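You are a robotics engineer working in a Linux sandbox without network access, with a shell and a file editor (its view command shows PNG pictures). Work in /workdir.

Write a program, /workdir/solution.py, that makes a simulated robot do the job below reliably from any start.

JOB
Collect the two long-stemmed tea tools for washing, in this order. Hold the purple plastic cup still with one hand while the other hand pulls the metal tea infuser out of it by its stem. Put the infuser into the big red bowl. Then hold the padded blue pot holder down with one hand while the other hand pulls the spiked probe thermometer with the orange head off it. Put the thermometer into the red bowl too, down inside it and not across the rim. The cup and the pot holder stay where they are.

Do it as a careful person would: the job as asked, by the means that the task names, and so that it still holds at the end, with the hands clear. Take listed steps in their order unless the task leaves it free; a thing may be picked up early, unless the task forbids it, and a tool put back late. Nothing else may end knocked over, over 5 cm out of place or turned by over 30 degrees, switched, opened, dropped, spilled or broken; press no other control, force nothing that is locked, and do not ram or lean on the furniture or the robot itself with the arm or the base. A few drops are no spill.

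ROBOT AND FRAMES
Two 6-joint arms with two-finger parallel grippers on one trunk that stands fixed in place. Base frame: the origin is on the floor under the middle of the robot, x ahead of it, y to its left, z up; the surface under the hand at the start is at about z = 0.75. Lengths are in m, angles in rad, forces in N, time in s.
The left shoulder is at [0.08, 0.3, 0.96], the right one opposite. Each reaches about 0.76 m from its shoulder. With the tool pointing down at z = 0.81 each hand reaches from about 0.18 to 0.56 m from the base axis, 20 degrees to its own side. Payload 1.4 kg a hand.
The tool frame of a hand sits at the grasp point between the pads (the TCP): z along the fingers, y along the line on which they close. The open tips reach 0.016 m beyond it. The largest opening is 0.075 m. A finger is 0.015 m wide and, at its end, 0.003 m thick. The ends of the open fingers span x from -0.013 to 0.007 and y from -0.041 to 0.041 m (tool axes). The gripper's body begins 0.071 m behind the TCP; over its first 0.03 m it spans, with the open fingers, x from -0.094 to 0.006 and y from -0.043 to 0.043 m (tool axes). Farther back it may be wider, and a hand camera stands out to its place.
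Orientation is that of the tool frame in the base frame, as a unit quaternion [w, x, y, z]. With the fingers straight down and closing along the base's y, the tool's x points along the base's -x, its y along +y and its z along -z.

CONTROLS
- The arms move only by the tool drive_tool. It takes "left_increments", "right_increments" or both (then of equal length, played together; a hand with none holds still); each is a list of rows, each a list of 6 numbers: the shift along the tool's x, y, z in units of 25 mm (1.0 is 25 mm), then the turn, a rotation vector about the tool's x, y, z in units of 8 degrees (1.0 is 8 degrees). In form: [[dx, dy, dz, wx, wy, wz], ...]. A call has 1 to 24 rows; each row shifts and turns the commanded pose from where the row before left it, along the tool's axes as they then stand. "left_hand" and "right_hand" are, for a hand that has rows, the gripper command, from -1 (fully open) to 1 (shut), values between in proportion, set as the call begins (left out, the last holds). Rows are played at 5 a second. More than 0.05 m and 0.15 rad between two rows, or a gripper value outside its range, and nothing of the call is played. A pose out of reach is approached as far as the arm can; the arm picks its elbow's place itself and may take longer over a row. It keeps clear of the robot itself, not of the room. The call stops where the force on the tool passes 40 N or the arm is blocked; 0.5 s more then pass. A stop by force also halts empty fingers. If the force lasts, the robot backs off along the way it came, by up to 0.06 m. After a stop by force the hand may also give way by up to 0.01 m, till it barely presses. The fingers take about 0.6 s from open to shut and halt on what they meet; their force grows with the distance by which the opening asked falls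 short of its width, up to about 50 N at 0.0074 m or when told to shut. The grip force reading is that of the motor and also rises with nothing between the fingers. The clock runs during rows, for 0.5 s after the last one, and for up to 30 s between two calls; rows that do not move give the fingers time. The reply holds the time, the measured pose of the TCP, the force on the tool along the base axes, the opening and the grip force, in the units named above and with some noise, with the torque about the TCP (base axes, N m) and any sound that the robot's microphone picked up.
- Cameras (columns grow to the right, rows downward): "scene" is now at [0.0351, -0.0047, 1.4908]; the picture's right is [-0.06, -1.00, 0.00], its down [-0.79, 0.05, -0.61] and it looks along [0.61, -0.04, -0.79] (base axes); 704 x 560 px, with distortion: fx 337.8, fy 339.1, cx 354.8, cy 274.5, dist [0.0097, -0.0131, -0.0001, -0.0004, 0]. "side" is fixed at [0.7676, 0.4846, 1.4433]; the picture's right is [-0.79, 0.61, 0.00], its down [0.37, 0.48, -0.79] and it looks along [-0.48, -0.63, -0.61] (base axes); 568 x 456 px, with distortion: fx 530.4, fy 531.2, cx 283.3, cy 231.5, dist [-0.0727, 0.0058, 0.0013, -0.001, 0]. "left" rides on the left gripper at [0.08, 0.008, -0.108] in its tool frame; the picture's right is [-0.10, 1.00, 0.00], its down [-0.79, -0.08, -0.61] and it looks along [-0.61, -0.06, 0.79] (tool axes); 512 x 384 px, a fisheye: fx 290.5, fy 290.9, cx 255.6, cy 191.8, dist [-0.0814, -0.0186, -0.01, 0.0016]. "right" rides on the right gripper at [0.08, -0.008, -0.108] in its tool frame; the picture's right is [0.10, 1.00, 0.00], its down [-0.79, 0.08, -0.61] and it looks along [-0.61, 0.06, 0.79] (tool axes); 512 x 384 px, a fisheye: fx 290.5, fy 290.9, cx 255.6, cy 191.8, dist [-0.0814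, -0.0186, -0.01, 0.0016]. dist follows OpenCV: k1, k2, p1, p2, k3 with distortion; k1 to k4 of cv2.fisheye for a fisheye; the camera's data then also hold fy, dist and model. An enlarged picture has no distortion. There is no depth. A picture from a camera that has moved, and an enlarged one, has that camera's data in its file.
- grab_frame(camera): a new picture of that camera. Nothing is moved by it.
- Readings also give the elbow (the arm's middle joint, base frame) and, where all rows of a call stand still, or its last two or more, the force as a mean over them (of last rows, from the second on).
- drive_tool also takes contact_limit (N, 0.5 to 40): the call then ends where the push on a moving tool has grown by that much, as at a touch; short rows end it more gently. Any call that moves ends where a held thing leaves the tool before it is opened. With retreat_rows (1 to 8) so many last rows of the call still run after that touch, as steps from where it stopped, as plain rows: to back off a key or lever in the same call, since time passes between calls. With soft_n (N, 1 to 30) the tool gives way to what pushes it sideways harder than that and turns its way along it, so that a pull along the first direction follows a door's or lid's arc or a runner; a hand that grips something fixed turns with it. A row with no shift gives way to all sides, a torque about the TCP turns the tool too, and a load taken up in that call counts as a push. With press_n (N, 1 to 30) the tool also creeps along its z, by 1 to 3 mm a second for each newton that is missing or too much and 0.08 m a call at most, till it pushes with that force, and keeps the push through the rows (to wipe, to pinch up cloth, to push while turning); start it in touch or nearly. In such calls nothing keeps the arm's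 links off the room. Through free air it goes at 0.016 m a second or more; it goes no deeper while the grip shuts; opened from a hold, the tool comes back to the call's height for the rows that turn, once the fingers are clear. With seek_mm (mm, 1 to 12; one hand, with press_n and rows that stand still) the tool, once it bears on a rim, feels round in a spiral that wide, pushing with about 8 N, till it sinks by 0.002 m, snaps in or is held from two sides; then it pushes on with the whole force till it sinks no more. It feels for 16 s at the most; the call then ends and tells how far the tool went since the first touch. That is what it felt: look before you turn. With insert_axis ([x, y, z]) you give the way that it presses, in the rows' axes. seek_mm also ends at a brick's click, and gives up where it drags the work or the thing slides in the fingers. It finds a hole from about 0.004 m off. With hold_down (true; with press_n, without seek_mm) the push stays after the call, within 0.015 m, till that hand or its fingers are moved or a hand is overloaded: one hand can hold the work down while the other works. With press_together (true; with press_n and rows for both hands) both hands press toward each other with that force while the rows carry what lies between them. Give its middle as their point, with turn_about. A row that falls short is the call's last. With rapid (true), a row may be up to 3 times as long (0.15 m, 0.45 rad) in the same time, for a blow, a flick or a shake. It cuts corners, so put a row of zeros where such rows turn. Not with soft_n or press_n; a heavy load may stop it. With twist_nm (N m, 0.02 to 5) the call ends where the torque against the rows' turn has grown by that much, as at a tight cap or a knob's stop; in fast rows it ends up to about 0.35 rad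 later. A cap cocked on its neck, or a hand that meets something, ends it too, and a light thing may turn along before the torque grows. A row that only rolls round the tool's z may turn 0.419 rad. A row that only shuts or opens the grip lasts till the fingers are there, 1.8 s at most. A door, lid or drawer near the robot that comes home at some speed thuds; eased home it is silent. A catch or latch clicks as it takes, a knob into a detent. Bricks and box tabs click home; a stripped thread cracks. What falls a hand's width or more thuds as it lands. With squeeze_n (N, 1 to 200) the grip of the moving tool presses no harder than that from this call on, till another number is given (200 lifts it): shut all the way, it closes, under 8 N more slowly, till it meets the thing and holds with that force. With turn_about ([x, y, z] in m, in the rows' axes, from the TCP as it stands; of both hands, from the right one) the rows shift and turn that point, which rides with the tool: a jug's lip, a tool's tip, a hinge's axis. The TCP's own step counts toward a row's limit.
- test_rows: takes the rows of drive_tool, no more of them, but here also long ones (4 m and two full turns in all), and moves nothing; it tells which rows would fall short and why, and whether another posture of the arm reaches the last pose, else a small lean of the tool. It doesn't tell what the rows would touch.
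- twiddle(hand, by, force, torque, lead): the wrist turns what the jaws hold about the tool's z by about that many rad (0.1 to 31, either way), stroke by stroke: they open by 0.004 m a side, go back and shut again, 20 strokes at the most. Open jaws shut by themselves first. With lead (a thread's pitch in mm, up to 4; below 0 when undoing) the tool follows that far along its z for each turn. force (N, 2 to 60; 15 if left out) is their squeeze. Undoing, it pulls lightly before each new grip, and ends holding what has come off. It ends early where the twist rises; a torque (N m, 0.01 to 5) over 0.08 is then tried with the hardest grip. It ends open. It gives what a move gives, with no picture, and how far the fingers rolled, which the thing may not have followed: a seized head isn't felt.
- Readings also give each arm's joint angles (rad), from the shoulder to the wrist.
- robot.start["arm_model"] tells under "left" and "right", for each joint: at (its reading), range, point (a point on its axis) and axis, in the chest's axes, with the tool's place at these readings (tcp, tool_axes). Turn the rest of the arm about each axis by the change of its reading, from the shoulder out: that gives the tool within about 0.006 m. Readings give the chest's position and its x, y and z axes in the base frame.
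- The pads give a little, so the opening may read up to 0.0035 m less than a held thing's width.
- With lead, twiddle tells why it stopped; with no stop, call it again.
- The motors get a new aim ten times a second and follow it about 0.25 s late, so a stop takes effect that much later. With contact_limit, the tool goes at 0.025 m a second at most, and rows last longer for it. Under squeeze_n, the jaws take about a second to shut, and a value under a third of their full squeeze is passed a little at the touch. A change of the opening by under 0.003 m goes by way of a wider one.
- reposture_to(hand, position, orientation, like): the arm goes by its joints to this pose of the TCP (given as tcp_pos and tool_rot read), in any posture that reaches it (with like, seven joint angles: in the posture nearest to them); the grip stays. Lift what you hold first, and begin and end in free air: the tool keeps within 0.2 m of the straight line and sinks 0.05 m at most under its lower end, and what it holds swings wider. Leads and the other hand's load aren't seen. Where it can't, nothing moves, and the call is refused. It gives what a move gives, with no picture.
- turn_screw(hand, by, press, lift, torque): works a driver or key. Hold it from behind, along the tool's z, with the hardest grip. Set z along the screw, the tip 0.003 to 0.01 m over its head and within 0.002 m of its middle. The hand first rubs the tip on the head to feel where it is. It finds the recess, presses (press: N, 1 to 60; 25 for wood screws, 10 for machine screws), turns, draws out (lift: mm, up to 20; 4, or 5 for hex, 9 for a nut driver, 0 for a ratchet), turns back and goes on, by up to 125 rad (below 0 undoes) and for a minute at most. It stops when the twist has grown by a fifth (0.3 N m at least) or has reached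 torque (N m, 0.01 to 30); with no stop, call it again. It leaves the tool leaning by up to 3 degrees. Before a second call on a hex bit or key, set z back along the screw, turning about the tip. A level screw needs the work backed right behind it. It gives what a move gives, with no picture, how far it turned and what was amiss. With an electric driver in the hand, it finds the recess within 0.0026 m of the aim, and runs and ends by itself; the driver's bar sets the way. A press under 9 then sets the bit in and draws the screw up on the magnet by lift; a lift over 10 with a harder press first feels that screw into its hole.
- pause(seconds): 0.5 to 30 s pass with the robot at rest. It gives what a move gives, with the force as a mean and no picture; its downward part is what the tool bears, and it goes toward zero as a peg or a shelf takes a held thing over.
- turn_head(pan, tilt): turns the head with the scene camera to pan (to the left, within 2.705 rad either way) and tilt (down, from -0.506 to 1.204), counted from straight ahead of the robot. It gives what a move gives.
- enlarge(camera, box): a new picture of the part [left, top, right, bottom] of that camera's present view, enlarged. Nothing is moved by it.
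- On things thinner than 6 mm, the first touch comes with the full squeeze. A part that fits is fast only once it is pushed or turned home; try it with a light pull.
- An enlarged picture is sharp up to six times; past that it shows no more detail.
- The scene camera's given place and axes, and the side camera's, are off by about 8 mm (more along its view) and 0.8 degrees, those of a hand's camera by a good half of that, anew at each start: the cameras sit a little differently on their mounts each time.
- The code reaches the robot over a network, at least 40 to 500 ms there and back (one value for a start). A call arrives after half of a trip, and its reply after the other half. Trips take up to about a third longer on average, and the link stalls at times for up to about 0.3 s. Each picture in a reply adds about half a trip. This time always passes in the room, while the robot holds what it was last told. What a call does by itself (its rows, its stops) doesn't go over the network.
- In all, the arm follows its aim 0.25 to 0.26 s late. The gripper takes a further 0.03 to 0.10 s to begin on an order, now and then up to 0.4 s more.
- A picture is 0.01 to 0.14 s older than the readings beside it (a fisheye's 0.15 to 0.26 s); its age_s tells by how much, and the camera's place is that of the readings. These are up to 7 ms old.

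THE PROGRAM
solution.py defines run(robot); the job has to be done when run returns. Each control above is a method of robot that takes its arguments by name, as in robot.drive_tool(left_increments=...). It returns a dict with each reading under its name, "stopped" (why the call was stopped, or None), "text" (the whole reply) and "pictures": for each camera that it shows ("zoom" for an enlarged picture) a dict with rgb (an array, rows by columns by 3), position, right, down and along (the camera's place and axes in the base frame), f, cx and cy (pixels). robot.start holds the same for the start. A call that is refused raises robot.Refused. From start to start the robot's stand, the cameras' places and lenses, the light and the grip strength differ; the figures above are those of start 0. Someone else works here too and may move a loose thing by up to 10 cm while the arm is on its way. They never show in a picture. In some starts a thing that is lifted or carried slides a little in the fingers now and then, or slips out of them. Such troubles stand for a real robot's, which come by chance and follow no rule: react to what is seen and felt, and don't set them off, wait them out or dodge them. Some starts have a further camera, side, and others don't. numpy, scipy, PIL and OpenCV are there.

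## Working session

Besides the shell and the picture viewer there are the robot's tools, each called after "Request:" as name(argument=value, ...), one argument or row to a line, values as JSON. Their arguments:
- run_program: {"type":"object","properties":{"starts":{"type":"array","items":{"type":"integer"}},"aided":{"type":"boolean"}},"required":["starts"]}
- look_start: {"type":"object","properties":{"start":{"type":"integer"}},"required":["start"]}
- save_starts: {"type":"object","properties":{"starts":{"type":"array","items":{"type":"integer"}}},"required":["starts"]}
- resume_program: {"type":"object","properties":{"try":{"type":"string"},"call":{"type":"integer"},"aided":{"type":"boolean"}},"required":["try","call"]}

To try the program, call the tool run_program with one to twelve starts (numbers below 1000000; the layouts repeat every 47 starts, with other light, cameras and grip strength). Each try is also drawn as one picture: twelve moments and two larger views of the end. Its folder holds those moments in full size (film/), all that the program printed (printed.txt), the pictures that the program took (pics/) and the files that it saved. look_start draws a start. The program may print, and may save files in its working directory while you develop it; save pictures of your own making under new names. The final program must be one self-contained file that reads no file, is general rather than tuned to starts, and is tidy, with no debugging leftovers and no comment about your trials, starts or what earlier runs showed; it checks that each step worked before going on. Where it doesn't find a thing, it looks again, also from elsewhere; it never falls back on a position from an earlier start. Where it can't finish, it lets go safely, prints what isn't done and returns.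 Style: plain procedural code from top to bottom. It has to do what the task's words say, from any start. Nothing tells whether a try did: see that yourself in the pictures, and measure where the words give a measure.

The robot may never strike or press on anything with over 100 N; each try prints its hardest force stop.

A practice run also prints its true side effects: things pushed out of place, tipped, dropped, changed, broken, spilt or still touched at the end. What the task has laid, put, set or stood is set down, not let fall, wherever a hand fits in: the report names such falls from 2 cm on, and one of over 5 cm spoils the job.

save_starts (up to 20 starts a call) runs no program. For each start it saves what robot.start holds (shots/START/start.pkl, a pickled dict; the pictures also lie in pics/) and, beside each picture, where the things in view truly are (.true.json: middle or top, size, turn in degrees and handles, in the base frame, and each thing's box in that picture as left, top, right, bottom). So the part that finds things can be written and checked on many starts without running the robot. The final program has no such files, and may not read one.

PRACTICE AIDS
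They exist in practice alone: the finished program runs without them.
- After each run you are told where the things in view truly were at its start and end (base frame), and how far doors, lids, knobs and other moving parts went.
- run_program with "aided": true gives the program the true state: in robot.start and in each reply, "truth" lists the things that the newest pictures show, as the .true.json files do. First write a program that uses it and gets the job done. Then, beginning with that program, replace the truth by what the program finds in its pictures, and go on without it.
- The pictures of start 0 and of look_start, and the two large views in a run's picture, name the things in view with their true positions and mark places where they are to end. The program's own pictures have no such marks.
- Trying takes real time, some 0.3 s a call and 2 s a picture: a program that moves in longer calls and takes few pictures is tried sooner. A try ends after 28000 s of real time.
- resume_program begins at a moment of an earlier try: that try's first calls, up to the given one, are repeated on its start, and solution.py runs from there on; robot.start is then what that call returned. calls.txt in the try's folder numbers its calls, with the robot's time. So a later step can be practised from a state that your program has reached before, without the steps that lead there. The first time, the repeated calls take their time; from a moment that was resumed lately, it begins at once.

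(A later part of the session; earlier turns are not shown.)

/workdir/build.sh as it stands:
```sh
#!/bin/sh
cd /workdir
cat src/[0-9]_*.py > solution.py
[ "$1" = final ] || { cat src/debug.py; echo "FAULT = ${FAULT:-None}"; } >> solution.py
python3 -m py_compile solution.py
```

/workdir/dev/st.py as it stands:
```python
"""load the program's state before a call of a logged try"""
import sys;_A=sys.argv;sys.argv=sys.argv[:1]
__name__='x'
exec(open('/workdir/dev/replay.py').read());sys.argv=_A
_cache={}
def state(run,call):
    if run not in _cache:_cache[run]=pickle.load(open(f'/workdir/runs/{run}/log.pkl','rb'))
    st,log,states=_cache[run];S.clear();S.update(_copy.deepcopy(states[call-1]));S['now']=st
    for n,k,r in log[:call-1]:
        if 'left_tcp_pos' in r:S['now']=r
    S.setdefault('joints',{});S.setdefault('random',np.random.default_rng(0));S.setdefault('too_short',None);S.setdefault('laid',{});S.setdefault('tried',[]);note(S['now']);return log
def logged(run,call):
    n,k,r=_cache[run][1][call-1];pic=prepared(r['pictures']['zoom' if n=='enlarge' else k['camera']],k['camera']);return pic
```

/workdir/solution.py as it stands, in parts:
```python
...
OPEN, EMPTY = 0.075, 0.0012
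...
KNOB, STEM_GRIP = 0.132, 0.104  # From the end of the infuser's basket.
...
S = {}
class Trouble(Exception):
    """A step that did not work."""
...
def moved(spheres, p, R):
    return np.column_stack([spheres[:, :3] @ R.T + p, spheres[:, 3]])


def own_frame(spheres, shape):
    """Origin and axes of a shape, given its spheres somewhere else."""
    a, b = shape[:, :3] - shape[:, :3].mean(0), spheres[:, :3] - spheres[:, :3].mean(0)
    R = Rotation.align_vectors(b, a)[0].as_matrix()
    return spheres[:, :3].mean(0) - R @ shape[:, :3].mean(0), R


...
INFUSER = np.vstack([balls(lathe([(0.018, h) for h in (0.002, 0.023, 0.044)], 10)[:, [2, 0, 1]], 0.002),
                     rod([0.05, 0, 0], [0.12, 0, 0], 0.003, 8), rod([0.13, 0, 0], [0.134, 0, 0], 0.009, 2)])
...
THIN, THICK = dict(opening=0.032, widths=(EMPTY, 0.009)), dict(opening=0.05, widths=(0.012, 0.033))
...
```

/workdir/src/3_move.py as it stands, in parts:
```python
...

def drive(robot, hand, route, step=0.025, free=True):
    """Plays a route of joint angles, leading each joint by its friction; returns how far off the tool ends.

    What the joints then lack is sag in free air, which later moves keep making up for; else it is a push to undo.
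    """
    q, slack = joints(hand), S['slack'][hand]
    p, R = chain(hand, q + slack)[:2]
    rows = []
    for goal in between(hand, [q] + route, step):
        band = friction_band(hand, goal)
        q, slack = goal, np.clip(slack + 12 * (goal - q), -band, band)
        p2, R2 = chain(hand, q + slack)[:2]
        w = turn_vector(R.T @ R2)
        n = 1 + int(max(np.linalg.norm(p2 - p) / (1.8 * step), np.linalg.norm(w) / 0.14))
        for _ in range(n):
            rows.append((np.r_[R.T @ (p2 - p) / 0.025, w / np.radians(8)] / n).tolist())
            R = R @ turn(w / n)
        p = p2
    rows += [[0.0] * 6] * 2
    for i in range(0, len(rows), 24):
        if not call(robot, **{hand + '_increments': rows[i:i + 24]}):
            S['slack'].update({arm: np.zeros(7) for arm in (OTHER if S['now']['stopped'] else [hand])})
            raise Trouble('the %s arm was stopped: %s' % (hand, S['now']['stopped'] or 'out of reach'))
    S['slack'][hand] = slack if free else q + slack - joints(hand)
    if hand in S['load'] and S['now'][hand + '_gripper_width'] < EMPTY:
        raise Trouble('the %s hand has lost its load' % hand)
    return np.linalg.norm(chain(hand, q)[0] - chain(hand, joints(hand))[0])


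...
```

```bash
cd /workdir && grep -H -E 'SHIFT|Trouble|STOPPED|heard|False|MOVED|filling' runs/024_*/printed.txt | cut -c6-200; grep -B6 -A6 STOPPED runs/022_start40/printed.txt | cut -c1-200
```

```text
024_start60/printed.txt:filling 10000.0 2.7
024_start60/printed.txt:SHIFT ['cup'] [-0.009  0.029]
024_start60/printed.txt:Trouble: things have been moved
024_start60/printed.txt:SHIFT ['bowl'] [-0.002  0.04 ]
024_start60/printed.txt:Trouble: things have been moved
024_start60/printed.txt:filling 2.5 25.8
024_start60/printed.txt:SHIFT ['head', 'pad'] [0.006 0.024]
024_start60/printed.txt:Trouble: things have been moved
024_start60/printed.txt:SHIFT ['bowl'] [-0.019 -0.084]
024_start60/printed.txt:Trouble: things have been moved
024_start60/printed.txt:filling 24.8 46.3
024_start61/printed.txt:filling 10000.0 3.6
024_start61/printed.txt:SHIFT ['cup'] [-0.011  0.041]
024_start61/printed.txt:Trouble: things have been moved
024_start61/printed.txt:SHIFT ['bowl'] [0.061 0.03 ]
024_start61/printed.txt:Trouble: things have been moved
024_start61/printed.txt:filling 3.5 27.4
024_start61/printed.txt:SHIFT ['head'] [ 0.004 -0.017]
024_start61/printed.txt:SHIFT ['bowl'] [-0.042  0.006]
024_start61/printed.txt:Trouble: things have been moved
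024_start61/printed.txt:filling 27.7 35.2
024_start62/printed.txt:filling 10000.0 4.6
024_start62/printed.txt:SHIFT ['cup'] [ 0.03 -0.  ]
024_start62/printed.txt:Trouble: things have been moved
024_start62/printed.txt:SHIFT ['bowl'] [0.004 0.03 ]
024_start62/printed.txt:Trouble: things have been moved
024_start62/printed.txt:filling 4.8 29.0
024_start62/printed.txt:SHIFT ['head', 'pad'] [-0.005  0.048]
024_start62/printed.txt:Trouble: things have been moved
024_start62/printed.txt:SHIFT ['bowl'] [-0.02   0.068]
024_start62/printed.txt:Trouble: things have been moved
024_start62/printed.txt:filling 28.4 47.5
024_start63/printed.txt:filling 10000.0 9.7
024_start63/printed.txt:SHIFT ['cup'] [-0.06   0.072]
024_start63/printed.txt:Trouble: things have been moved
024_start63/printed.txt:SHIFT ['bowl'] [-0.007 -0.077]
024_start63/printed.txt:Trouble: things have been moved
024_start63/printed.txt:filling 9.8 31.2
024_start63/printed.txt:SHIFT ['head'] [-0.05   0.032]
024_start63/printed.txt:Trouble: things have been moved
024_start63/printed.txt:SHIFT ['bowl'] [0.04  0.011]
024_start63/printed.txt:Trouble: things have been moved
024_start63/printed.txt:filling 31.3 48.4
024_start64/printed.txt:filling 10000.0 3.5
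024_start64/printed.txt:SHIFT ['cup'] [0.037 0.065]
024_start64/printed.txt:Trouble: things have been moved
024_start64/printed.txt:SHIFT ['bowl'] [-0.005 -0.055]
024_start64/printed.txt:Trouble: things have been moved
024_start64/printed.txt:filling 3.0 26.1
024_start64/printed.txt:SHIFT ['head'] [ 0.019 -0.03 ]
024_start64/printed.txt:Trouble: things have been moved
024_start64/printed.txt:SHIFT ['bowl'] [-0.021  0.035]
024_start64/printed.txt:Trouble: things have been moved
024_start64/printed.txt:filling 25.8 43.8
024_start65/printed.txt:filling 10000.0 5.6
024_start65/printed.txt:SHIFT ['cup'] [-0.046 -0.042]
024_start65/printed.txt:Trouble: things have been moved
024_start65/printed.txt:SHIFT ['bowl'] [-0.026  0.005]
024_start65/printed.txt:filling 5.6 29.4
024_start65/printed.txt:SHIFT ['head'] [-0.065 -0.032]
024_start65/printed.txt:Trouble: things have been moved
024_start65/printed.txt:SHIFT ['bowl'] [-0.002 -0.078]
024_start65/printed.txt:Trouble: things have been moved
024_start65/printed.txt:filling 29.0 49.0
press [-0.0007 -0.0009  0.0021] [-0.4, -0.5, 7.7]
   [61] left dtcp [0.0, -2.0, -1.0] {'cup': [-1, 0, 0], 'bowl': [0, 0, 0], 'head': [0, 0, 0]} [(15, {'cup': 0.6, 'bowl': 0.3, 'head': 0.3})] 1 
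   [63] left dtcp [-0.0, -0.0, -1.0] {'cup': [-1, 0, 0], 'bowl': [0, 0, 0], 'head': [0, 0, 0]} [(16, {'cup': 0.4, 'bowl': 0.2, 'head': 0.2})] 1 
   [64-64] straight left [0.481 0.158 0.782] err [-1.5  0.3 -0.5] [0.3 0.  0.4] room 0.030 gap 0.034
   [65] grip left 0.0272 True
   [66] left dtcp [1.0, 0.0, -0.0] {'head': [-1, -1, 0]} [(2, {'head': 0.2})] 1 
   [67] STOPPED stopped in row 11 (left hand): the held thing left the tool; the commanded pose is now the measured one
FAULT drop thermometer [0.479 0.165 0.831]
Trouble: the left arm was stopped: slipped
STEP clear_hands [] at call 69 bowl left t 153.7
   [70] grip left 0.0 False
   [72] scene dtcp  {'cup': [1, -1, 0], 'bowl': [0, 0, 0], 'pad': [0, 0, 0]} [(18, {'cup': 0.5, 'bowl': 0.4, 'pad': 0.3})] 1 
STEP find_tool ['thermometer'] at call 75 bowl unknown t 170.6
```

```bash
cd /workdir && grep -H 'FAULT drop infuser' runs/*/printed.txt | cut -c6-120; FAULT="{'infuser':(4,15)}" ./build.sh; tail -1 solution.py
```

```text
016_start31/printed.txt:FAULT drop infuser [0.548 0.072 0.994]
016_start32/printed.txt:FAULT drop infuser [ 0.547 -0.053  1.019]
016_start33/printed.txt:FAULT drop infuser [ 0.474 -0.078  0.928]
016_start34/printed.txt:FAULT drop infuser [0.624 0.024 0.997]
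020_start1001/printed.txt:FAULT drop infuser [ 0.475 -0.083  0.962]
020_start20002/printed.txt:FAULT drop infuser [ 0.476 -0.027  0.942]
020_start300003/printed.txt:FAULT drop infuser [ 0.463 -0.036  1.024]
020_start31/printed.txt:FAULT drop infuser [0.539 0.052 0.993]
020_start33/printed.txt:FAULT drop infuser [ 0.474 -0.076  0.926]
020_start54/printed.txt:FAULT drop infuser [0.607 0.144 0.924]
FAULT = {'infuser':(4,15)}
```

Request:
run_program(
  starts=[66,67,68,69,70],
  aided=true,
)

```text
start 66: the program ran to its end; ended at 233 s after 94 calls; force stops 0; side effects: none; picture: runs/025_start66/film.png
truly, at the start (base frame, m): purple plastic cup middle [0.61, 0.1, 0.798], turned -90.0 degrees; tea infuser middle [0.61, 0.1, 0.824], turned -90.0 degrees; popcorn bowl top [0.45, -0.1, 0.76], turned -90.0 degrees; pot holder middle [0.43, 0.119, 0.758], turned -90.0 degrees; probe thermometer middle [0.43, 0.106, 0.77], turned -90.0 degrees; popcorn bowl middle [0.45, -0.1, 0.805], turned -90.0 degrees; cork placemat middle [0.43, 0.4, 0.752], turned -90.0 degrees; cork placemat middle [0.43, -0.2, 0.752], turned -90.0 degrees; slice of bread middle [0.729, 0.336, 0.771]; bread board middle [0.73, 0.395, 0.757], turned -90.0 degrees; slice of bread middle [0.729, 0.454, 0.771]
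truly, at the end (base frame, m): purple plastic cup middle [0.611, 0.099, 0.798], turned -90.0 degrees; tea infuser middle [0.437, -0.121, 0.789], turned -94.0 degrees; popcorn bowl top [0.426, -0.124, 0.76], turned -92.0 degrees; pot holder middle [0.43, 0.118, 0.757], turned -90.0 degrees; probe thermometer middle [0.437, -0.147, 0.814], turned -66.0 degrees; popcorn bowl middle [0.426, -0.124, 0.805], turned -92.0 degrees; cork placemat middle [0.43, 0.4, 0.752], turned -90.0 degrees; cork placemat middle [0.43, -0.2, 0.752], turned -90.0 degrees
2  0.1 -0.2] room 0.030 gap 0.217
   [81] contact move [-0.1  0.8 -0.3] [-0.8, 0.4, 1.5]
   [82] contact move [-0.9 -1.1 -0.2] [-0.5, 0.3, 0.6]
   [83] contact move [-0.1  0.1 -0.1] [0.6, -0.5, 1.4]
   [84] contact move [ 0.7 -1.1  1.5] [0.0, -1.4, 1.3]
   [85] contact move [ 2.5 -3.3  3.8] [-2.7, 1.1, 1.5]
   [86] contact move [ 3.2 -6.1  6.2] [-0.4, -0.8, 2.8]
   [87] contact move [ 0.3 -0.2  0. ] [-0.5, 0.5, 0.0]
STEP find_tool ['thermometer'] at call 90 bowl unknown t 228.2
   [91] scene dtcp  {'cup': [0, 0, 0], 'bowl': [0, 0, 0], 'pad': [0, 0, 0]} [(21, {'cup': 0.5, 'bowl': 0.5, 'pad': 0.2})] 1 
filling 31.5 50.0
STEP clear_hands [] at call 91 bowl bowl t 228.2
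   [92] scene dtcp  {'cup': [0, 0, 0], 'bowl': [0, 0, 0], 'pad': [0, 0, 0]} [(20, {'cup': 0.4, 'bowl': 0.5, 'pad': 0.2})] 1 
The infuser is in the bowl.
The thermometer is in the bowl.
cpu 37.894331325 est {'cup': [0.6121, 0.1018, 0.7508, 0.2408], 'bowl': [0.4281, -0.1217, 0.7539, 0.7922], 'pad': [0.4206, 0.1211, 0.7489, -0.0059], 'head': [0.432, 0.1661, 0.7627, 4.7255]}

start 67: the program ran to its end; ended at 211 s after 97 calls; force stops 0; side effects: none; picture: runs/025_start67/film.png
truly, at the start (base frame, m): purple plastic cup middle [0.61, 0.05, 0.798], turned -90.0 degrees; tea infuser middle [0.61, 0.05, 0.824], turned -90.0 degrees; popcorn bowl top [0.45, -0.15, 0.76], turned -90.0 degrees; pot holder middle [0.43, 0.069, 0.758], turned -90.0 degrees; probe thermometer middle [0.43, 0.056, 0.77], turned -90.0 degrees; popcorn bowl middle [0.45, -0.15, 0.805], turned -90.0 degrees; cork placemat middle [0.43, -0.25, 0.752], turned -90.0 degrees; cork placemat middle [0.43, 0.35, 0.752], turned -90.0 degrees; slice of bread middle [0.729, 0.286, 0.771]; bread board middle [0.73, 0.345, 0.757], turned -90.0 degrees; slice of bread middle [0.729, 0.404, 0.771]
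truly, at the end (base frame, m): purple plastic cup middle [0.611, 0.049, 0.798], turned -90.0 degrees; tea infuser middle [0.462, -0.149, 0.788], turned -99.0 degrees; popcorn bowl top [0.45, -0.15, 0.76], turned -90.0 degrees; pot holder middle [0.429, 0.068, 0.757], turned -90.0 degrees; probe thermometer middle [0.462, -0.173, 0.814], turned -72.0 degrees; popcorn bowl middle [0.45, -0.15, 0.805], turned -90.0 degrees; cork placemat middle [0.43, 0.35, 0.752], turned -90.0 degrees; cork placemat middle [0.43, -0.25, 0.752], turned -90.0 degrees
[0.  0.2 0.1] room 0.030 gap 0.199
   [83] contact move [-0.6 -1.1 -2.4] [2.8, -2.6, 2.1]
   [84] contact move [ 0.1  0.1 -1.5] [-0.1, -0.6, 1.2]
   [85] contact move [-1.1 -0.8 -1.3] [-2.4, 2.4, 1.1]
   [86] contact move [ 1.8 -2.   1.1] [-2.2, 1.4, 1.0]
   [87] contact move [ 2.8 -4.5  3.4] [-1.9, 1.1, 2.6]
   [88] contact move [ 4.8 -5.2  6.4] [1.2, -1.2, 2.8]
   [89] contact move [ 1.1 -1.1 -0.6] [-2.0, 1.2, 1.4]
STEP find_tool ['thermometer'] at call 93 bowl unknown t 207.2
   [94] scene dtcp  {'cup': [1, 0, 0], 'bowl': [0, 0, 0], 'pad': [0, 0, 0]} [(16, {'cup': 0.2, 'bowl': 0.7, 'pad': 0.3})] 1 
filling 25.8 39.5
STEP clear_hands [] at call 94 bowl bowl t 207.2
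   [95] scene dtcp  {'cup': [0, 0, 0], 'bowl': [0, 0, 0], 'pad': [0, 0, 0]} [(15, {'cup': 0.3, 'bowl': 0.7, 'pad': 0.2})] 1 
The infuser is in the bowl.
The thermometer is in the bowl.
cpu 39.684734335 est {'cup': [0.6136, 0.0504, 0.751, 1.6669], 'bowl': [0.4542, -0.1504, 0.7532, 0.3399], 'pad': [0.4211, 0.0681, 0.7493, 1.5746], 'head': [0.4326, 0.1137, 0.7621, 4.7229]}

start 68: the program ran to its end; ended at 227 s after 96 calls; force stops 0; side effects: none; picture: runs/025_start68/film.png
truly, at the start (base frame, m): purple plastic cup middle [0.66, 0.15, 0.798], turned -90.0 degrees; tea infuser middle [0.66, 0.15, 0.824], turned -90.0 degrees; popcorn bowl top [0.5, -0.05, 0.76], turned -90.0 degrees; pot holder middle [0.48, 0.169, 0.758], turned -90.0 degrees; probe thermometer middle [0.48, 0.156, 0.77], turned -90.0 degrees; popcorn bowl middle [0.5, -0.05, 0.805], turned -90.0 degrees; cork placemat middle [0.48, -0.15, 0.752], turned -90.0 degrees; cork placemat middle [0.48, 0.45, 0.752], turned -90.0 degrees; slice of bread middle [0.779, 0.386, 0.771]; bread board middle [0.78, 0.445, 0.757], turned -90.0 degrees; slice of bread middle [0.779, 0.504, 0.771]
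truly, at the end (base frame, m): purple plastic cup middle [0.66, 0.149, 0.798], turned -90.0 degrees; tea infuser middle [0.485, -0.072, 0.788], turned -54.0 degrees; popcorn bowl top [0.477, -0.077, 0.76], turned -93.0 degrees; pot holder middle [0.48, 0.168, 0.757], turned -90.0 degrees; probe thermometer middle [0.488, -0.099, 0.813], turned -61.0 degrees; popcorn bowl middle [0.477, -0.077, 0.805], turned -93.0 degrees; cork placemat middle [0.48, 0.45, 0.752], turned -90.0 degrees; cork placemat middle [0.48, -0.15, 0.752], turned -90.0 degrees
] [ 0.2  0.  -0.1] room 0.030 gap 0.263
   [83] contact move [-1.  -1.2 -2.9] [0.5, -0.1, 0.6]
   [84] contact move [ 0.2  0.7 -1. ] [-0.7, 0.3, 0.8]
   [85] contact move [-0.5 -0.7 -0.8] [-0.1, 1.4, 2.2]
   [86] contact move [ 1.6 -0.5  0.5] [-2.1, 1.2, 2.0]
   [87] contact move [ 2.4 -3.3  3.5] [0.7, -0.4, 2.6]
   [88] contact move [ 5.1 -4.1  6.3] [-0.8, 0.2, 2.0]
   [89] contact move [ 0.3 -0.6 -0.3] [0.5, -0.7, 1.5]
STEP find_tool ['thermometer'] at call 92 bowl unknown t 223.2
   [93] scene dtcp  {'cup': [1, 0, 0], 'bowl': [0, 0, 0], 'pad': [0, 0, 0]} [(19, {'cup': 0.4, 'bowl': 0.6, 'pad': 0.2})] 1 
filling 26.0 51.7
STEP clear_hands [] at call 93 bowl bowl t 223.2
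   [94] scene dtcp  {'cup': [0, 0, 0], 'bowl': [0, 0, 0], 'pad': [0, 0, 0]} [(18, {'cup': 0.4, 'bowl': 0.6, 'pad': 0.2})] 1 
The infuser is in the bowl.
The thermometer is in the bowl.
cpu 39.570244684 est {'cup': [0.6609, 0.15, 0.7506, 0.0047], 'bowl': [0.4789, -0.0772, 0.7532, 0.5338], 'pad': [0.4699, 0.168, 0.7497, 0.0013], 'head': [0.4809, 0.2136, 0.7608, 4.72]}

start 69: the program ran to its end; ended at 215 s after 96 calls; force stops 0; side effects: none; picture: runs/025_start69/film.png
truly, at the start (base frame, m): purple plastic cup middle [0.61, 0.15, 0.798], turned -90.0 degrees; tea infuser middle [0.61, 0.15, 0.824], turned -90.0 degrees; popcorn bowl top [0.45, -0.05, 0.76], turned -90.0 degrees; pot holder middle [0.43, 0.169, 0.758], turned -90.0 degrees; probe thermometer middle [0.43, 0.156, 0.77], turned -90.0 degrees; popcorn bowl middle [0.45, -0.05, 0.805], turned -90.0 degrees; cork placemat middle [0.43, -0.15, 0.752], turned -90.0 degrees; cork placemat middle [0.43, 0.45, 0.752], turned -90.0 degrees; slice of bread middle [0.729, 0.386, 0.771]; bread board middle [0.73, 0.445, 0.757], turned -90.0 degrees; slice of bread middle [0.729, 0.504, 0.771]
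truly, at the end (base frame, m): purple plastic cup middle [0.612, 0.15, 0.798], turned -90.0 degrees; tea infuser middle [0.438, -0.069, 0.789], turned -68.0 degrees; popcorn bowl top [0.428, -0.073, 0.76], turned -93.0 degrees; pot holder middle [0.43, 0.168, 0.757], turned -90.0 degrees; probe thermometer middle [0.441, -0.096, 0.814], turned -63.0 degrees; popcorn bowl middle [0.428, -0.073, 0.805], turned -93.0 degrees; cork placemat middle [0.43, 0.45, 0.752], turned -90.0 degrees; cork placemat middle [0.43, -0.15, 0.752], turned -90.0 degrees
aight left [ 0.413 -0.036  0.838] err [ 1.5  0.5 -0.4] [-0.1 -0.  -0. ] room 0.030 gap 0.259
   [84] contact move [-0.1 -1.1  1.5] [0.1, -0.2, 1.6]
   [85] contact move [0.7 1.4 0. ] [-0.9, 0.6, 1.7]
   [86] contact move [ 0.4 -1.5  1.5] [-1.7, 2.0, 1.0]
   [87] contact move [ 1.9 -1.   4.3] [-1.4, 0.3, 1.2]
   [88] contact move [ 2.7 -4.   6.6] [-1.5, 2.4, 2.0]
   [89] contact move [ 1.1  0.  -0.6] [-4.6, 3.5, 0.0]
STEP find_tool ['thermometer'] at call 92 bowl unknown t 211.0
   [93] scene dtcp  {'cup': [0, -1, 0], 'bowl': [0, 0, 0], 'pad': [0, 0, 0]} [(24, {'cup': 0.7, 'bowl': 0.7, 'pad': 0.2})] 1 
filling 31.2 50.7
STEP clear_hands [] at call 93 bowl bowl t 211.0
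   [94] scene dtcp  {'cup': [0, 0, 0], 'bowl': [0, 0, 0], 'pad': [0, 0, 0]} [(23, {'cup': 0.7, 'bowl': 0.7, 'pad': 0.2})] 1 
The infuser is in the bowl.
The thermometer is in the bowl.
cpu 40.299249005 est {'cup': [0.6125, 0.1507, 0.7505, 0.0399], 'bowl': [0.4298, -0.074, 0.7532, 1.0851], 'pad': [0.4177, 0.1672, 0.7513, 0.0029], 'head': [0.4324, 0.2129, 0.7615, 4.7115]}

start 70: the program ran to its end; ended at 299 s after 125 calls; force stops 0; side effects: none; picture: runs/025_start70/film.png
truly, at the start (base frame, m): purple plastic cup middle [0.66, 0.1, 0.798], turned -90.0 degrees; tea infuser middle [0.66, 0.1, 0.824], turned -90.0 degrees; popcorn bowl top [0.5, -0.1, 0.76], turned -90.0 degrees; pot holder middle [0.48, 0.119, 0.758], turned -90.0 degrees; probe thermometer middle [0.48, 0.106, 0.77], turned -90.0 degrees; popcorn bowl middle [0.5, -0.1, 0.805], turned -90.0 degrees; cork placemat middle [0.48, -0.2, 0.752], turned -90.0 degrees; cork placemat middle [0.48, 0.4, 0.752], turned -90.0 degrees; slice of bread middle [0.779, 0.336, 0.771]; bread board middle [0.78, 0.395, 0.757], turned -90.0 degrees; slice of bread middle [0.779, 0.454, 0.771]
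truly, at the end (base frame, m): purple plastic cup middle [0.662, 0.099, 0.798], turned -91.0 degrees; tea infuser middle [0.512, -0.098, 0.789], turned -62.0 degrees; popcorn bowl top [0.5, -0.1, 0.76], turned -90.0 degrees; pot holder middle [0.48, 0.118, 0.757], turned -90.0 degrees; probe thermometer middle [0.514, -0.122, 0.814], turned -70.0 degrees; popcorn bowl middle [0.5, -0.1, 0.805], turned -90.0 degrees; cork placemat middle [0.48, 0.401, 0.752], turned -90.0 degrees; cork placemat middle [0.48, -0.2, 0.752], turned -90.0 degrees
 0.3] room 0.030 gap 0.234
   [112] contact move [-1.2 -1.2 -0.4] [0.4, 0.4, 0.6]
   [113] contact move [ 0.1  0.5 -1.3] [-1.0, 0.3, 0.9]
   [114] contact move [ 0.7 -1.4  3. ] [3.5, -3.1, -0.4]
   [115] contact move [ 2.1 -1.7  2.1] [0.4, 0.0, 1.9]
   [116] contact move [ 5.  -4.3  3.6] [0.9, -1.2, 1.8]
   [117] contact move [ 6.1 -5.   7.3] [0.0, 0.4, 2.6]
   [118] contact move [ 1.1 -0.9 -0.9] [-1.3, 0.5, 1.5]
STEP find_tool ['thermometer'] at call 121 bowl unknown t 294.2
   [122] scene dtcp  {'cup': [1, 0, 0], 'bowl': [0, 0, 0], 'pad': [0, 0, 0]} [(21, {'cup': 0.4, 'bowl': 0.4, 'pad': 0.2})] 1 
filling 28.3 48.9
STEP clear_hands [] at call 122 bowl bowl t 294.2
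   [123] scene dtcp  {'cup': [0, 0, 0], 'bowl': [0, 0, 0], 'pad': [0, 0, 0]} [(19, {'cup': 0.4, 'bowl': 0.5, 'pad': 0.2})] 1 
The infuser is in the bowl.
The thermometer is in the bowl.
cpu 55.333313351 est {'cup': [0.6639, 0.1009, 0.7503, -0.0159], 'bowl': [0.502, -0.0996, 0.7531, 0.8475], 'pad': [0.4686, 0.1186, 0.7506, 1.5694], 'head': [0.4798, 0.1655, 0.761, 4.7076]}
```

```bash
cd /workdir && grep -H -E 'FAULT drop|Trouble|STOPPED|heard|False|MOVED' runs/025_*/printed.txt | cut -c6-220; grep -A26 'FAULT drop' runs/025_start66/printed.txt | cut -c1-220
```

```text
025_start66/printed.txt:FAULT drop infuser [0.61  0.092 0.897]
025_start66/printed.txt:Trouble: the right arm was stopped: slipped
025_start66/printed.txt:   [46] TRUTH MOVED popcorn bowl [0.448, -0.102, 0.805] [0.434, -0.116, 0.805]
025_start66/printed.txt:   [48] TRUTH MOVED popcorn bowl [0.434, -0.116, 0.805] [0.426, -0.124, 0.805]
025_start67/printed.txt:FAULT drop infuser [0.613 0.041 0.896]
025_start67/printed.txt:Trouble: the right arm was stopped: slipped
025_start68/printed.txt:FAULT drop infuser [0.656 0.14  0.896]
025_start68/printed.txt:Trouble: the right arm was stopped: slipped
025_start68/printed.txt:   [48] TRUTH MOVED popcorn bowl [0.499, -0.052, 0.805] [0.484, -0.068, 0.805]
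025_start68/printed.txt:   [50] TRUTH MOVED popcorn bowl [0.484, -0.069, 0.805] [0.477, -0.077, 0.805]
025_start69/printed.txt:FAULT drop infuser [0.611 0.139 0.894]
025_start69/printed.txt:Trouble: the right arm was stopped: slipped
025_start69/printed.txt:   [49] TRUTH MOVED popcorn bowl [0.449, -0.051, 0.805] [0.436, -0.066, 0.805]
025_start69/printed.txt:   [52] TRUTH MOVED popcorn bowl [0.435, -0.066, 0.805] [0.43, -0.072, 0.805]
025_start70/printed.txt:FAULT drop infuser [0.659 0.093 0.909]
025_start70/printed.txt:Trouble: the right arm was stopped: slipped
025_start70/printed.txt:   [35] grip right 0.0 False
FAULT drop infuser [0.61  0.092 0.897]
Trouble: the right arm was stopped: slipped
STEP clear_hands [] at call 33 right out t 79.1
   [34] grip right 0.0144 True
   [38] scene dtcp  {'cup': [0, -1, 0], 'bowl': [0, 1, 0], 'pad': [0, 0, 0], 'head': [0, 0, 0]} [(31, {'cup': 0.4, 'bowl': 0.8, 'pad': 0.2, 'head': 0.4})] 1 
   [41] scene dtcp  {'cup': [1, 0, 0], 'bowl': [0, 0, 0], 'pad': [0, 0, 0], 'head': [1, 0, 0]} [(29, {'cup': 0.5, 'bowl': 0.8, 'pad': 0.2, 'head': 0.4})] 1 
STEP lay_in_bowl ['infuser'] at call 41 right out t 102.0
lay [42.726 25.655 -0.001 -0.998] 0.13
   [43] right dtcp [2.0, 3.0, 1.0] {'bowl': [-1, 0, 0], 'head': [0, 1, 0]} [(16, {'bowl': 0.4, 'head': 0.4})] 1 
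   [44-44] straight right [ 0.479 -0.076  0.877] err [4.6 1.  3.8] [ 0.5 -0.9 -0.2] room 0.030 gap 0.332
   [45] right dtcp [1.0, 2.0, 0.0] {'bowl': [0, 0, 0]} [(6, {'bowl': 0.4})] 1 
   [46] TRUTH MOVED popcorn bowl [0.448, -0.102, 0.805] [0.434, -0.116, 0.805]
   [46-46] straight right [ 0.479 -0.076  0.861] err [-0.2  0.6  0.9] [0.3 0.  0.2] room 0.030 gap 0.337
   [47] contact move [1.5 1.5 3.7] [0.5, 0.9, 2.0]
   [48] TRUTH MOVED popcorn bowl [0.434, -0.116, 0.805] [0.426, -0.124, 0.805]
   [48] contact move [-0.6 -1.  -0.9] [-0.2, 0.7, 2.3]
   [49] contact move [-0.1  0.9  2.7] [1.3, 1.8, 2.9]
   [50] contact move [2.1 0.9 5.1] [-0.1, 1.3, 4.3]
   [51] contact move [-0.1  0.1 -0. ] [-2.4, -0.5, 0.7]
STEP find_tool ['infuser'] at call 54 unknown out t 133.5
   [55] scene dtcp  {'cup': [0, 0, 0], 'bowl': [-23, -23, 0], 'pad': [0, 0, 0], 'head': [0, 0, 0]} [(125, {'cup': 0.6, 'bowl': 15.0, 'pad': 0.2, 'head': 0.3})] 5 [(124, {'cup': 0.6, 'bowl': 15.0, 'pad': 0.1, 'head': 0.2}
filling 5.6 31.5
   [56] scene dtcp  {'cup': [0, 0, 0], 'bowl': [0, 0, 0], 'pad': [0, 0, 0], 'head': [0, 0, 0]} [(25, {'cup': 0.6, 'bowl': 0.6, 'pad': 0.2, 'head': 0.3})] 1 
LYING thermometer [0.433 0.109 0.77 ] -90 {'centre': [0.43, 0.106, 0.77], 'size': [0.192, 0.028, 0.016], 'yaw': -90.0, 'tilt': 0, 'foot_top_z': [0.762, 0.779]}
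STEP pick_up ['thermometer'] at call 56 bowl out t 133.5
plan_pick (np.float64(0.027432823359250413), 'left', ({'opening': 0.05, 'widths': (0.012, 0.033), 'x': 0.008}, 0, np.float64(82.2457832152835), np.float64(-0.15999646356633848)))
plan_press [  -0.062   -0.023   20.022   58.292 -127.915] 0.3
```

```bash
cd /workdir && timeout 560 python3 dev/slide.py '01[4-9]_*' '02[0-245]_*' 2>&1 | awk '{print}' | cut -c1-150 | sort -k2,2 -s | head -130
```

```text
014_start21 infuser first [-0.  2. -4.] last [-5. -1. -5.] max 8.0 jump 6.0 at 63
014_start22 infuser first [-2.  3. -2.] last [-0.  1. -3.] max 5.0 jump 2.0 at 38
014_start3 infuser first [ 2.  4. -4.] last [ 1.  1. -3.] max 6.0 jump 4.0 at 37
014_start4 infuser first [ 1. -1. -2.] last [-1.  0. -0.] max 3.0 jump 5.0 at 33
015_start23 infuser first [ 2.  2. -2.] last [ 1.  1. -5.] max 5.0 jump 4.0 at 41
015_start24 infuser first [ 1. -0.  1.] last [-0.  0.  0.] max 2.0 jump 3.0 at 33
015_start25 infuser first [ 1.  4. -2.] last [-1.  3. -4.] max 5.0 jump 3.0 at 37
015_start26 infuser first [ 1.  2. -2.] last [ 0. -0. -3.] max 5.0 jump 4.0 at 35
015_start27 infuser first [-0.  3.  1.] last [-1. -0. -3.] max 4.0 jump 3.0 at 43
015_start28 infuser first [-1.  4. -2.] last [-2.  3. -1.] max 5.0 jump 4.0 at 34
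015_start29 infuser first [1. 4. 0.] last [ 2. -2.  0.] max 4.0 jump 4.0 at 37
015_start30 infuser first [-0.  3. -3.] last [ 1.  2. -0.] max 6.0 jump 3.0 at 38
016_start31 infuser first [ 1.  1. -5.] last [ 154. -154.   77.] max 231.0 jump 230.0 at 36
016_start32 infuser first [ 1.  0. -2.] last [ 78.  20. 149.] max 169.0 jump 171.0 at 37
016_start33 infuser first [ 1.  2. -2.] last [ 24.   5. 109.] max 111.0 jump 113.0 at 37
016_start34 infuser first [ 1.  1. -3.] last [-5. -1. -2.] max 207.0 jump 212.0 at 49
018_start38 infuser first [-0.  2. -4.] last [ 11. -11. -11.] max 21.0 jump 19.0 at 65
018_start7 infuser first [ 2. -2.  0.] last [ 0.  0. -2.] max 3.0 jump 3.0 at 63
018_start8 infuser first [ 0. -1. -2.] last [-5.  3. -4.] max 15.0 jump 12.0 at 134
019_start38 infuser first [-2.  2. -2.] last [-3.  2. -6.] max 7.0 jump 3.0 at 47
019_start43 infuser first [-0.  3. -1.] last [-1.  3. -4.] max 5.0 jump 2.0 at 35
019_start44 infuser first [ 1. -1. -1.] last [ 4.  3. -1.] max 5.0 jump 5.0 at 30
019_start45 infuser first [ 1. -0. -2.] last [ 1. -1. -0.] max 3.0 jump 4.0 at 34
019_start46 infuser first [0. 2. 1.] last [-1.  3.  0.] max 4.0 jump 4.0 at 34
019_start7 infuser first [ 0.  1. -3.] last [ 2. -2. -2.] max 4.0 jump 3.0 at 39
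020_start1001 infuser first [ 0. -1. -0.] last [ 33.  13. 144.] max 148.0 jump 150.0 at 35
020_start20002 infuser first [-1. -3. -1.] last [ 31.  -9. 123.] max 127.0 jump 126.0 at 35
020_start300003 infuser first [ 1.  3. -2.] last [ 76.  15. 196.] max 211.0 jump 212.0 at 35
020_start31 infuser first [-0.  3. -4.] last [203.   5. -17.] max 203.0 jump 203.0 at 39
020_start33 infuser first [ 0.  1. -0.] last [ 19.  -0. 108.] max 110.0 jump 110.0 at 37
020_start54 infuser first [ 1. -0. -3.] last [ 2. -1. -5.] max 67.0 jump 66.0 at 64
021_start38 infuser first [-3.  2. -2.] last [ 14.  -4. -11.] max 23.0 jump 19.0 at 64
021_start55 infuser first [-1. -1. -1.] last [14. -7. -9.] max 24.0 jump 13.0 at 64
021_start56 infuser first [ 1.  3. -1.] last [-2.  3.  1.] max 9.0 jump 10.0 at 74
021_start7 infuser first [ 1. -1. -2.] last [-8. -1.  1.] max 14.0 jump 11.0 at 96
022_start38 infuser first [ 1.  0. -4.] last [ 8.  1. -2.] max 10.0 jump 8.0 at 30
022_start40 infuser first [ 1. -3. -2.] last [ 1. -1. -2.] max 4.0 jump 6.0 at 34
022_start41 infuser first [ 0.  2. -1.] last [0. 7. 0.] max 7.0 jump 3.0 at 36
022_start55 infuser first [ 1. -1. -2.] last [-1. -2. -1.] max 3.0 jump 4.0 at 42
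024_start60 infuser first [-2.  0.  1.] last [-1. -2. -3.] max 4.0 jump 4.0 at 41
024_start61 infuser first [ 0.  2. -3.] last [ 1.  3. -4.] max 5.0 jump 3.0 at 40
024_start62 infuser first [ 0.  1. -1.] last [ 0.  2. -3.] max 5.0 jump 5.0 at 40
024_start63 infuser first [-1.  5. -2.] last [-1.  7. -4.] max 8.0 jump 4.0 at 46
024_start64 infuser first [-2.  1. -3.] last [ 3.  1. -4.] max 6.0 jump 6.0 at 44
024_start65 infuser first [ 1. -1. -3.] last [ 0.  1. -2.] max 4.0 jump 4.0 at 40
025_start66 infuser first [-1.  2. -2.] last [42. -1.  0.] max 42.0 jump 36.0 at 32
025_start67 infuser first [-0.  3. -1.] last [7. 2. 1.] max 12.0 jump 15.0 at 32
025_start68 infuser first [-0.  1. -0.] last [41. -1. -3.] max 41.0 jump 35.0 at 33
025_start69 infuser first [-1.  0. -1.] last [38. -1.  0.] max 38.0 jump 39.0 at 34
025_start70 infuser first [ 0.  2. -1.] last [-1. -0. -5.] max 58.0 jump 57.0 at 65
014_start21 thermometer first [-5. -3.  3.] last [-1. -3. -1.] max 7.0 jump 5.0 at 100
014_start22 thermometer first [-3. -4.  2.] last [ 1. -1. -1.] max 6.0 jump 6.0 at 82
014_start3 thermometer first [-5. -4.  3.] last [ 1. -1. -1.] max 8.0 jump 11.0 at 73
014_start4 thermometer first [-4. -3.  1.] last [-0. -2. -0.] max 5.0 jump 4.0 at 69
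015_start23 thermometer first [-2. -3.  1.] last [ 0. -0. -0.] max 4.0 jump 5.0 at 74
015_start24 thermometer first [-2. -0.  2.] last [-1.  1.  1.] max 4.0 jump 5.0 at 73
015_start25 thermometer first [-5. -3.  3.] last [-2. -1.  1.] max 7.0 jump 6.0 at 73
015_start26 thermometer first [-1. -4.  1.] last [ 1. -1. -2.] max 5.0 jump 4.0 at 75
015_start27 thermometer first [-1. -2.  2.] last [ 1. -0. -0.] max 5.0 jump 5.0 at 72
015_start28 thermometer first [-4. -5.  2.] last [ 1. -3. -1.] max 9.0 jump 11.0 at 71
015_start29 thermometer first [-4. -7.  2.] last [-0. -4. -1.] max 9.0 jump 7.0 at 71
015_start30 thermometer first [-3. -4.  3.] last [ 1. -4.  0.] max 6.0 jump 6.0 at 70
016_start32 thermometer first [-4. -4.  1.] last [ 25. -21. 113.] max 117.0 jump 114.0 at 64
016_start33 thermometer first [-3. -3.  1.] last [ 49.  67. 159.] max 179.0 jump 178.0 at 65
016_start34 thermometer first [-4. -3.  2.] last [ 16. -17. 117.] max 119.0 jump 116.0 at 89
018_start8 thermometer first [-5. -3.  1.] last [-2. -2. -1.] max 117.0 jump 117.0 at 229
019_start38 thermometer first [-3. -3.  1.] last [ 1. -3. -0.] max 7.0 jump 8.0 at 73
019_start43 thermometer first [-4. -5.  3.] last [-1. -3. -0.] max 7.0 jump 6.0 at 72
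019_start44 thermometer first [-3. -4.  2.] last [-2. -4.  2.] max 5.0 jump 6.0 at 70
019_start45 thermometer first [-3. -2.  2.] last [-1. -1.  1.] max 5.0 jump 5.0 at 70
019_start46 thermometer first [-3. -3.  2.] last [-3. -3.  1.] max 5.0 jump 6.0 at 70
019_start7 thermometer first [-4. -3.  3.] last [-3. -4.  0.] max 6.0 jump 5.0 at 73
020_start1001 thermometer first [-2. -3.  2.] last [ 1.  1. -0.] max 112.0 jump 111.0 at 84
020_start20002 thermometer first [-4. -3.  2.] last [-1. -3.  1.] max 46.0 jump 44.0 at 83
020_start300003 thermometer first [-3. -5.  2.] last [ 1. -3. -0.] max 98.0 jump 97.0 at 62
020_start31 thermometer first [-4. -5.  1.] last [ 3. -2. -1.] max 50.0 jump 49.0 at 87
020_start33 thermometer first [-3. -3.  1.] last [-2. -2.  0.] max 49.0 jump 48.0 at 85
020_start54 thermometer first [-5. -5.  2.] last [-2. -7.  2.] max 75.0 jump 74.0 at 153
021_start55 thermometer first [-3. -3.  1.] last [-0. -0. -1.] max 6.0 jump 8.0 at 203
021_start56 thermometer first [-5. -5.  1.] last [-1.  1.  1.] max 124.0 jump 124.0 at 215
021_start7 thermometer first [-4. -3.  1.] last [-1.  3.  4.] max 5.0 jump 7.0 at 132
022_start38 thermometer first [-3. -4.  1.] last [ 0. -3. -1.] max 23.0 jump 23.0 at 92
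022_start40 thermometer first [ 4. -8. 51.] last [-0. -2.  1.] max 51.0 jump 49.0 at 93
022_start41 thermometer first [-2. -4.  1.] last [-0. -3. -0.] max 16.0 jump 15.0 at 67
022_start55 thermometer first [-4. -1.  3.] last [-1. -4.  1.] max 20.0 jump 19.0 at 100
024_start60 thermometer first [-4. -6.  2.] last [ 2. -4. -2.] max 9.0 jump 11.0 at 99
024_start61 thermometer first [-3. -6.  2.] last [ 4. -4.  4.] max 9.0 jump 8.0 at 87
024_start62 thermometer first [-2. -4.  1.] last [ 0. -3. -0.] max 6.0 jump 7.0 at 94
024_start63 thermometer first [-4. -7.  1.] last [ 1. -4. -2.] max 7.0 jump 8.0 at 94
024_start64 thermometer first [-5. -4.  2.] last [ 0. -3.  0.] max 7.0 jump 6.0 at 96
024_start65 thermometer first [-4. -5.  1.] last [ 4. -3. -1.] max 9.0 jump 8.0 at 83
025_start66 thermometer first [-4. -5.  2.] last [-2. -3.  1.] max 7.0 jump 7.0 at 76
025_start67 thermometer first [-3. -5.  2.] last [-1. -4. -1.] max 7.0 jump 7.0 at 78
025_start68 thermometer first [-2. -3. -0.] last [ 0. -2. -1.] max 5.0 jump 5.0 at 78
025_start69 thermometer first [-2. -4.  2.] last [2. 0. 0.] max 5.0 jump 6.0 at 79
025_start70 thermometer first [-4. -5. -0.] last [-1. -1. -1.] max 7.0 jump 6.0 at 107
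```

```bash
cd /workdir && grep -H 'grip right' runs/025_*/printed.txt | cut -c6-100; python3 - <<'E'
p='src/3_move.py';s=open(p).read()
old='''    if hand in S['load'] and S['now'][hand + '_gripper_width'] < EMPTY:
        raise Trouble('the %s hand has lost its load' % hand)
'''
new='''    if hand in S['load']:
        feel_load(hand)
'''
assert old in s
s=s.replace(old,new)
old='''def drive(robot, hand, route'''
new='''def feel_load(hand):
    """Judges from the opening whether a tool is still held, and whether the infuser has slid down to its knob."""
    width = S['now'][hand + '_gripper_width']
    if width < EMPTY:
        raise Trouble('the %s hand has lost its load' % hand)
    if S['infuser'] == hand and width > THIN['widths'][1]:
        origin, axes = own_frame(S['load'][hand], INFUSER)
        S['load'][hand] = moved(S['load'][hand], -(origin @ axes[:, 0] + KNOB + 0.006) * axes[:, 0], np.eye(3))


def drive(robot, hand, route'''
s=s.replace(old,new,1)
open(p,'w').write(s)
E
FAULT="{'infuser':(4,15)}" ./build.sh; tail -1 solution.py
```

```text
025_start66/printed.txt:   [30] grip right 0.0047 True
025_start66/printed.txt:   [34] grip right 0.0144 True
025_start67/printed.txt:   [30] grip right 0.0047 True
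025_start67/printed.txt:   [34] grip right 0.0047 True
025_start68/printed.txt:   [31] grip right 0.0048 True
025_start68/printed.txt:   [35] grip right 0.0143 True
025_start69/printed.txt:   [32] grip right 0.0048 True
025_start69/printed.txt:   [36] grip right 0.0144 True
025_start70/printed.txt:   [31] grip right 0.0048 True
025_start70/printed.txt:   [35] grip right 0.0 False
025_start70/printed.txt:   [65] grip right 0.0048 True
FAULT = {'infuser':(4,15)}
```

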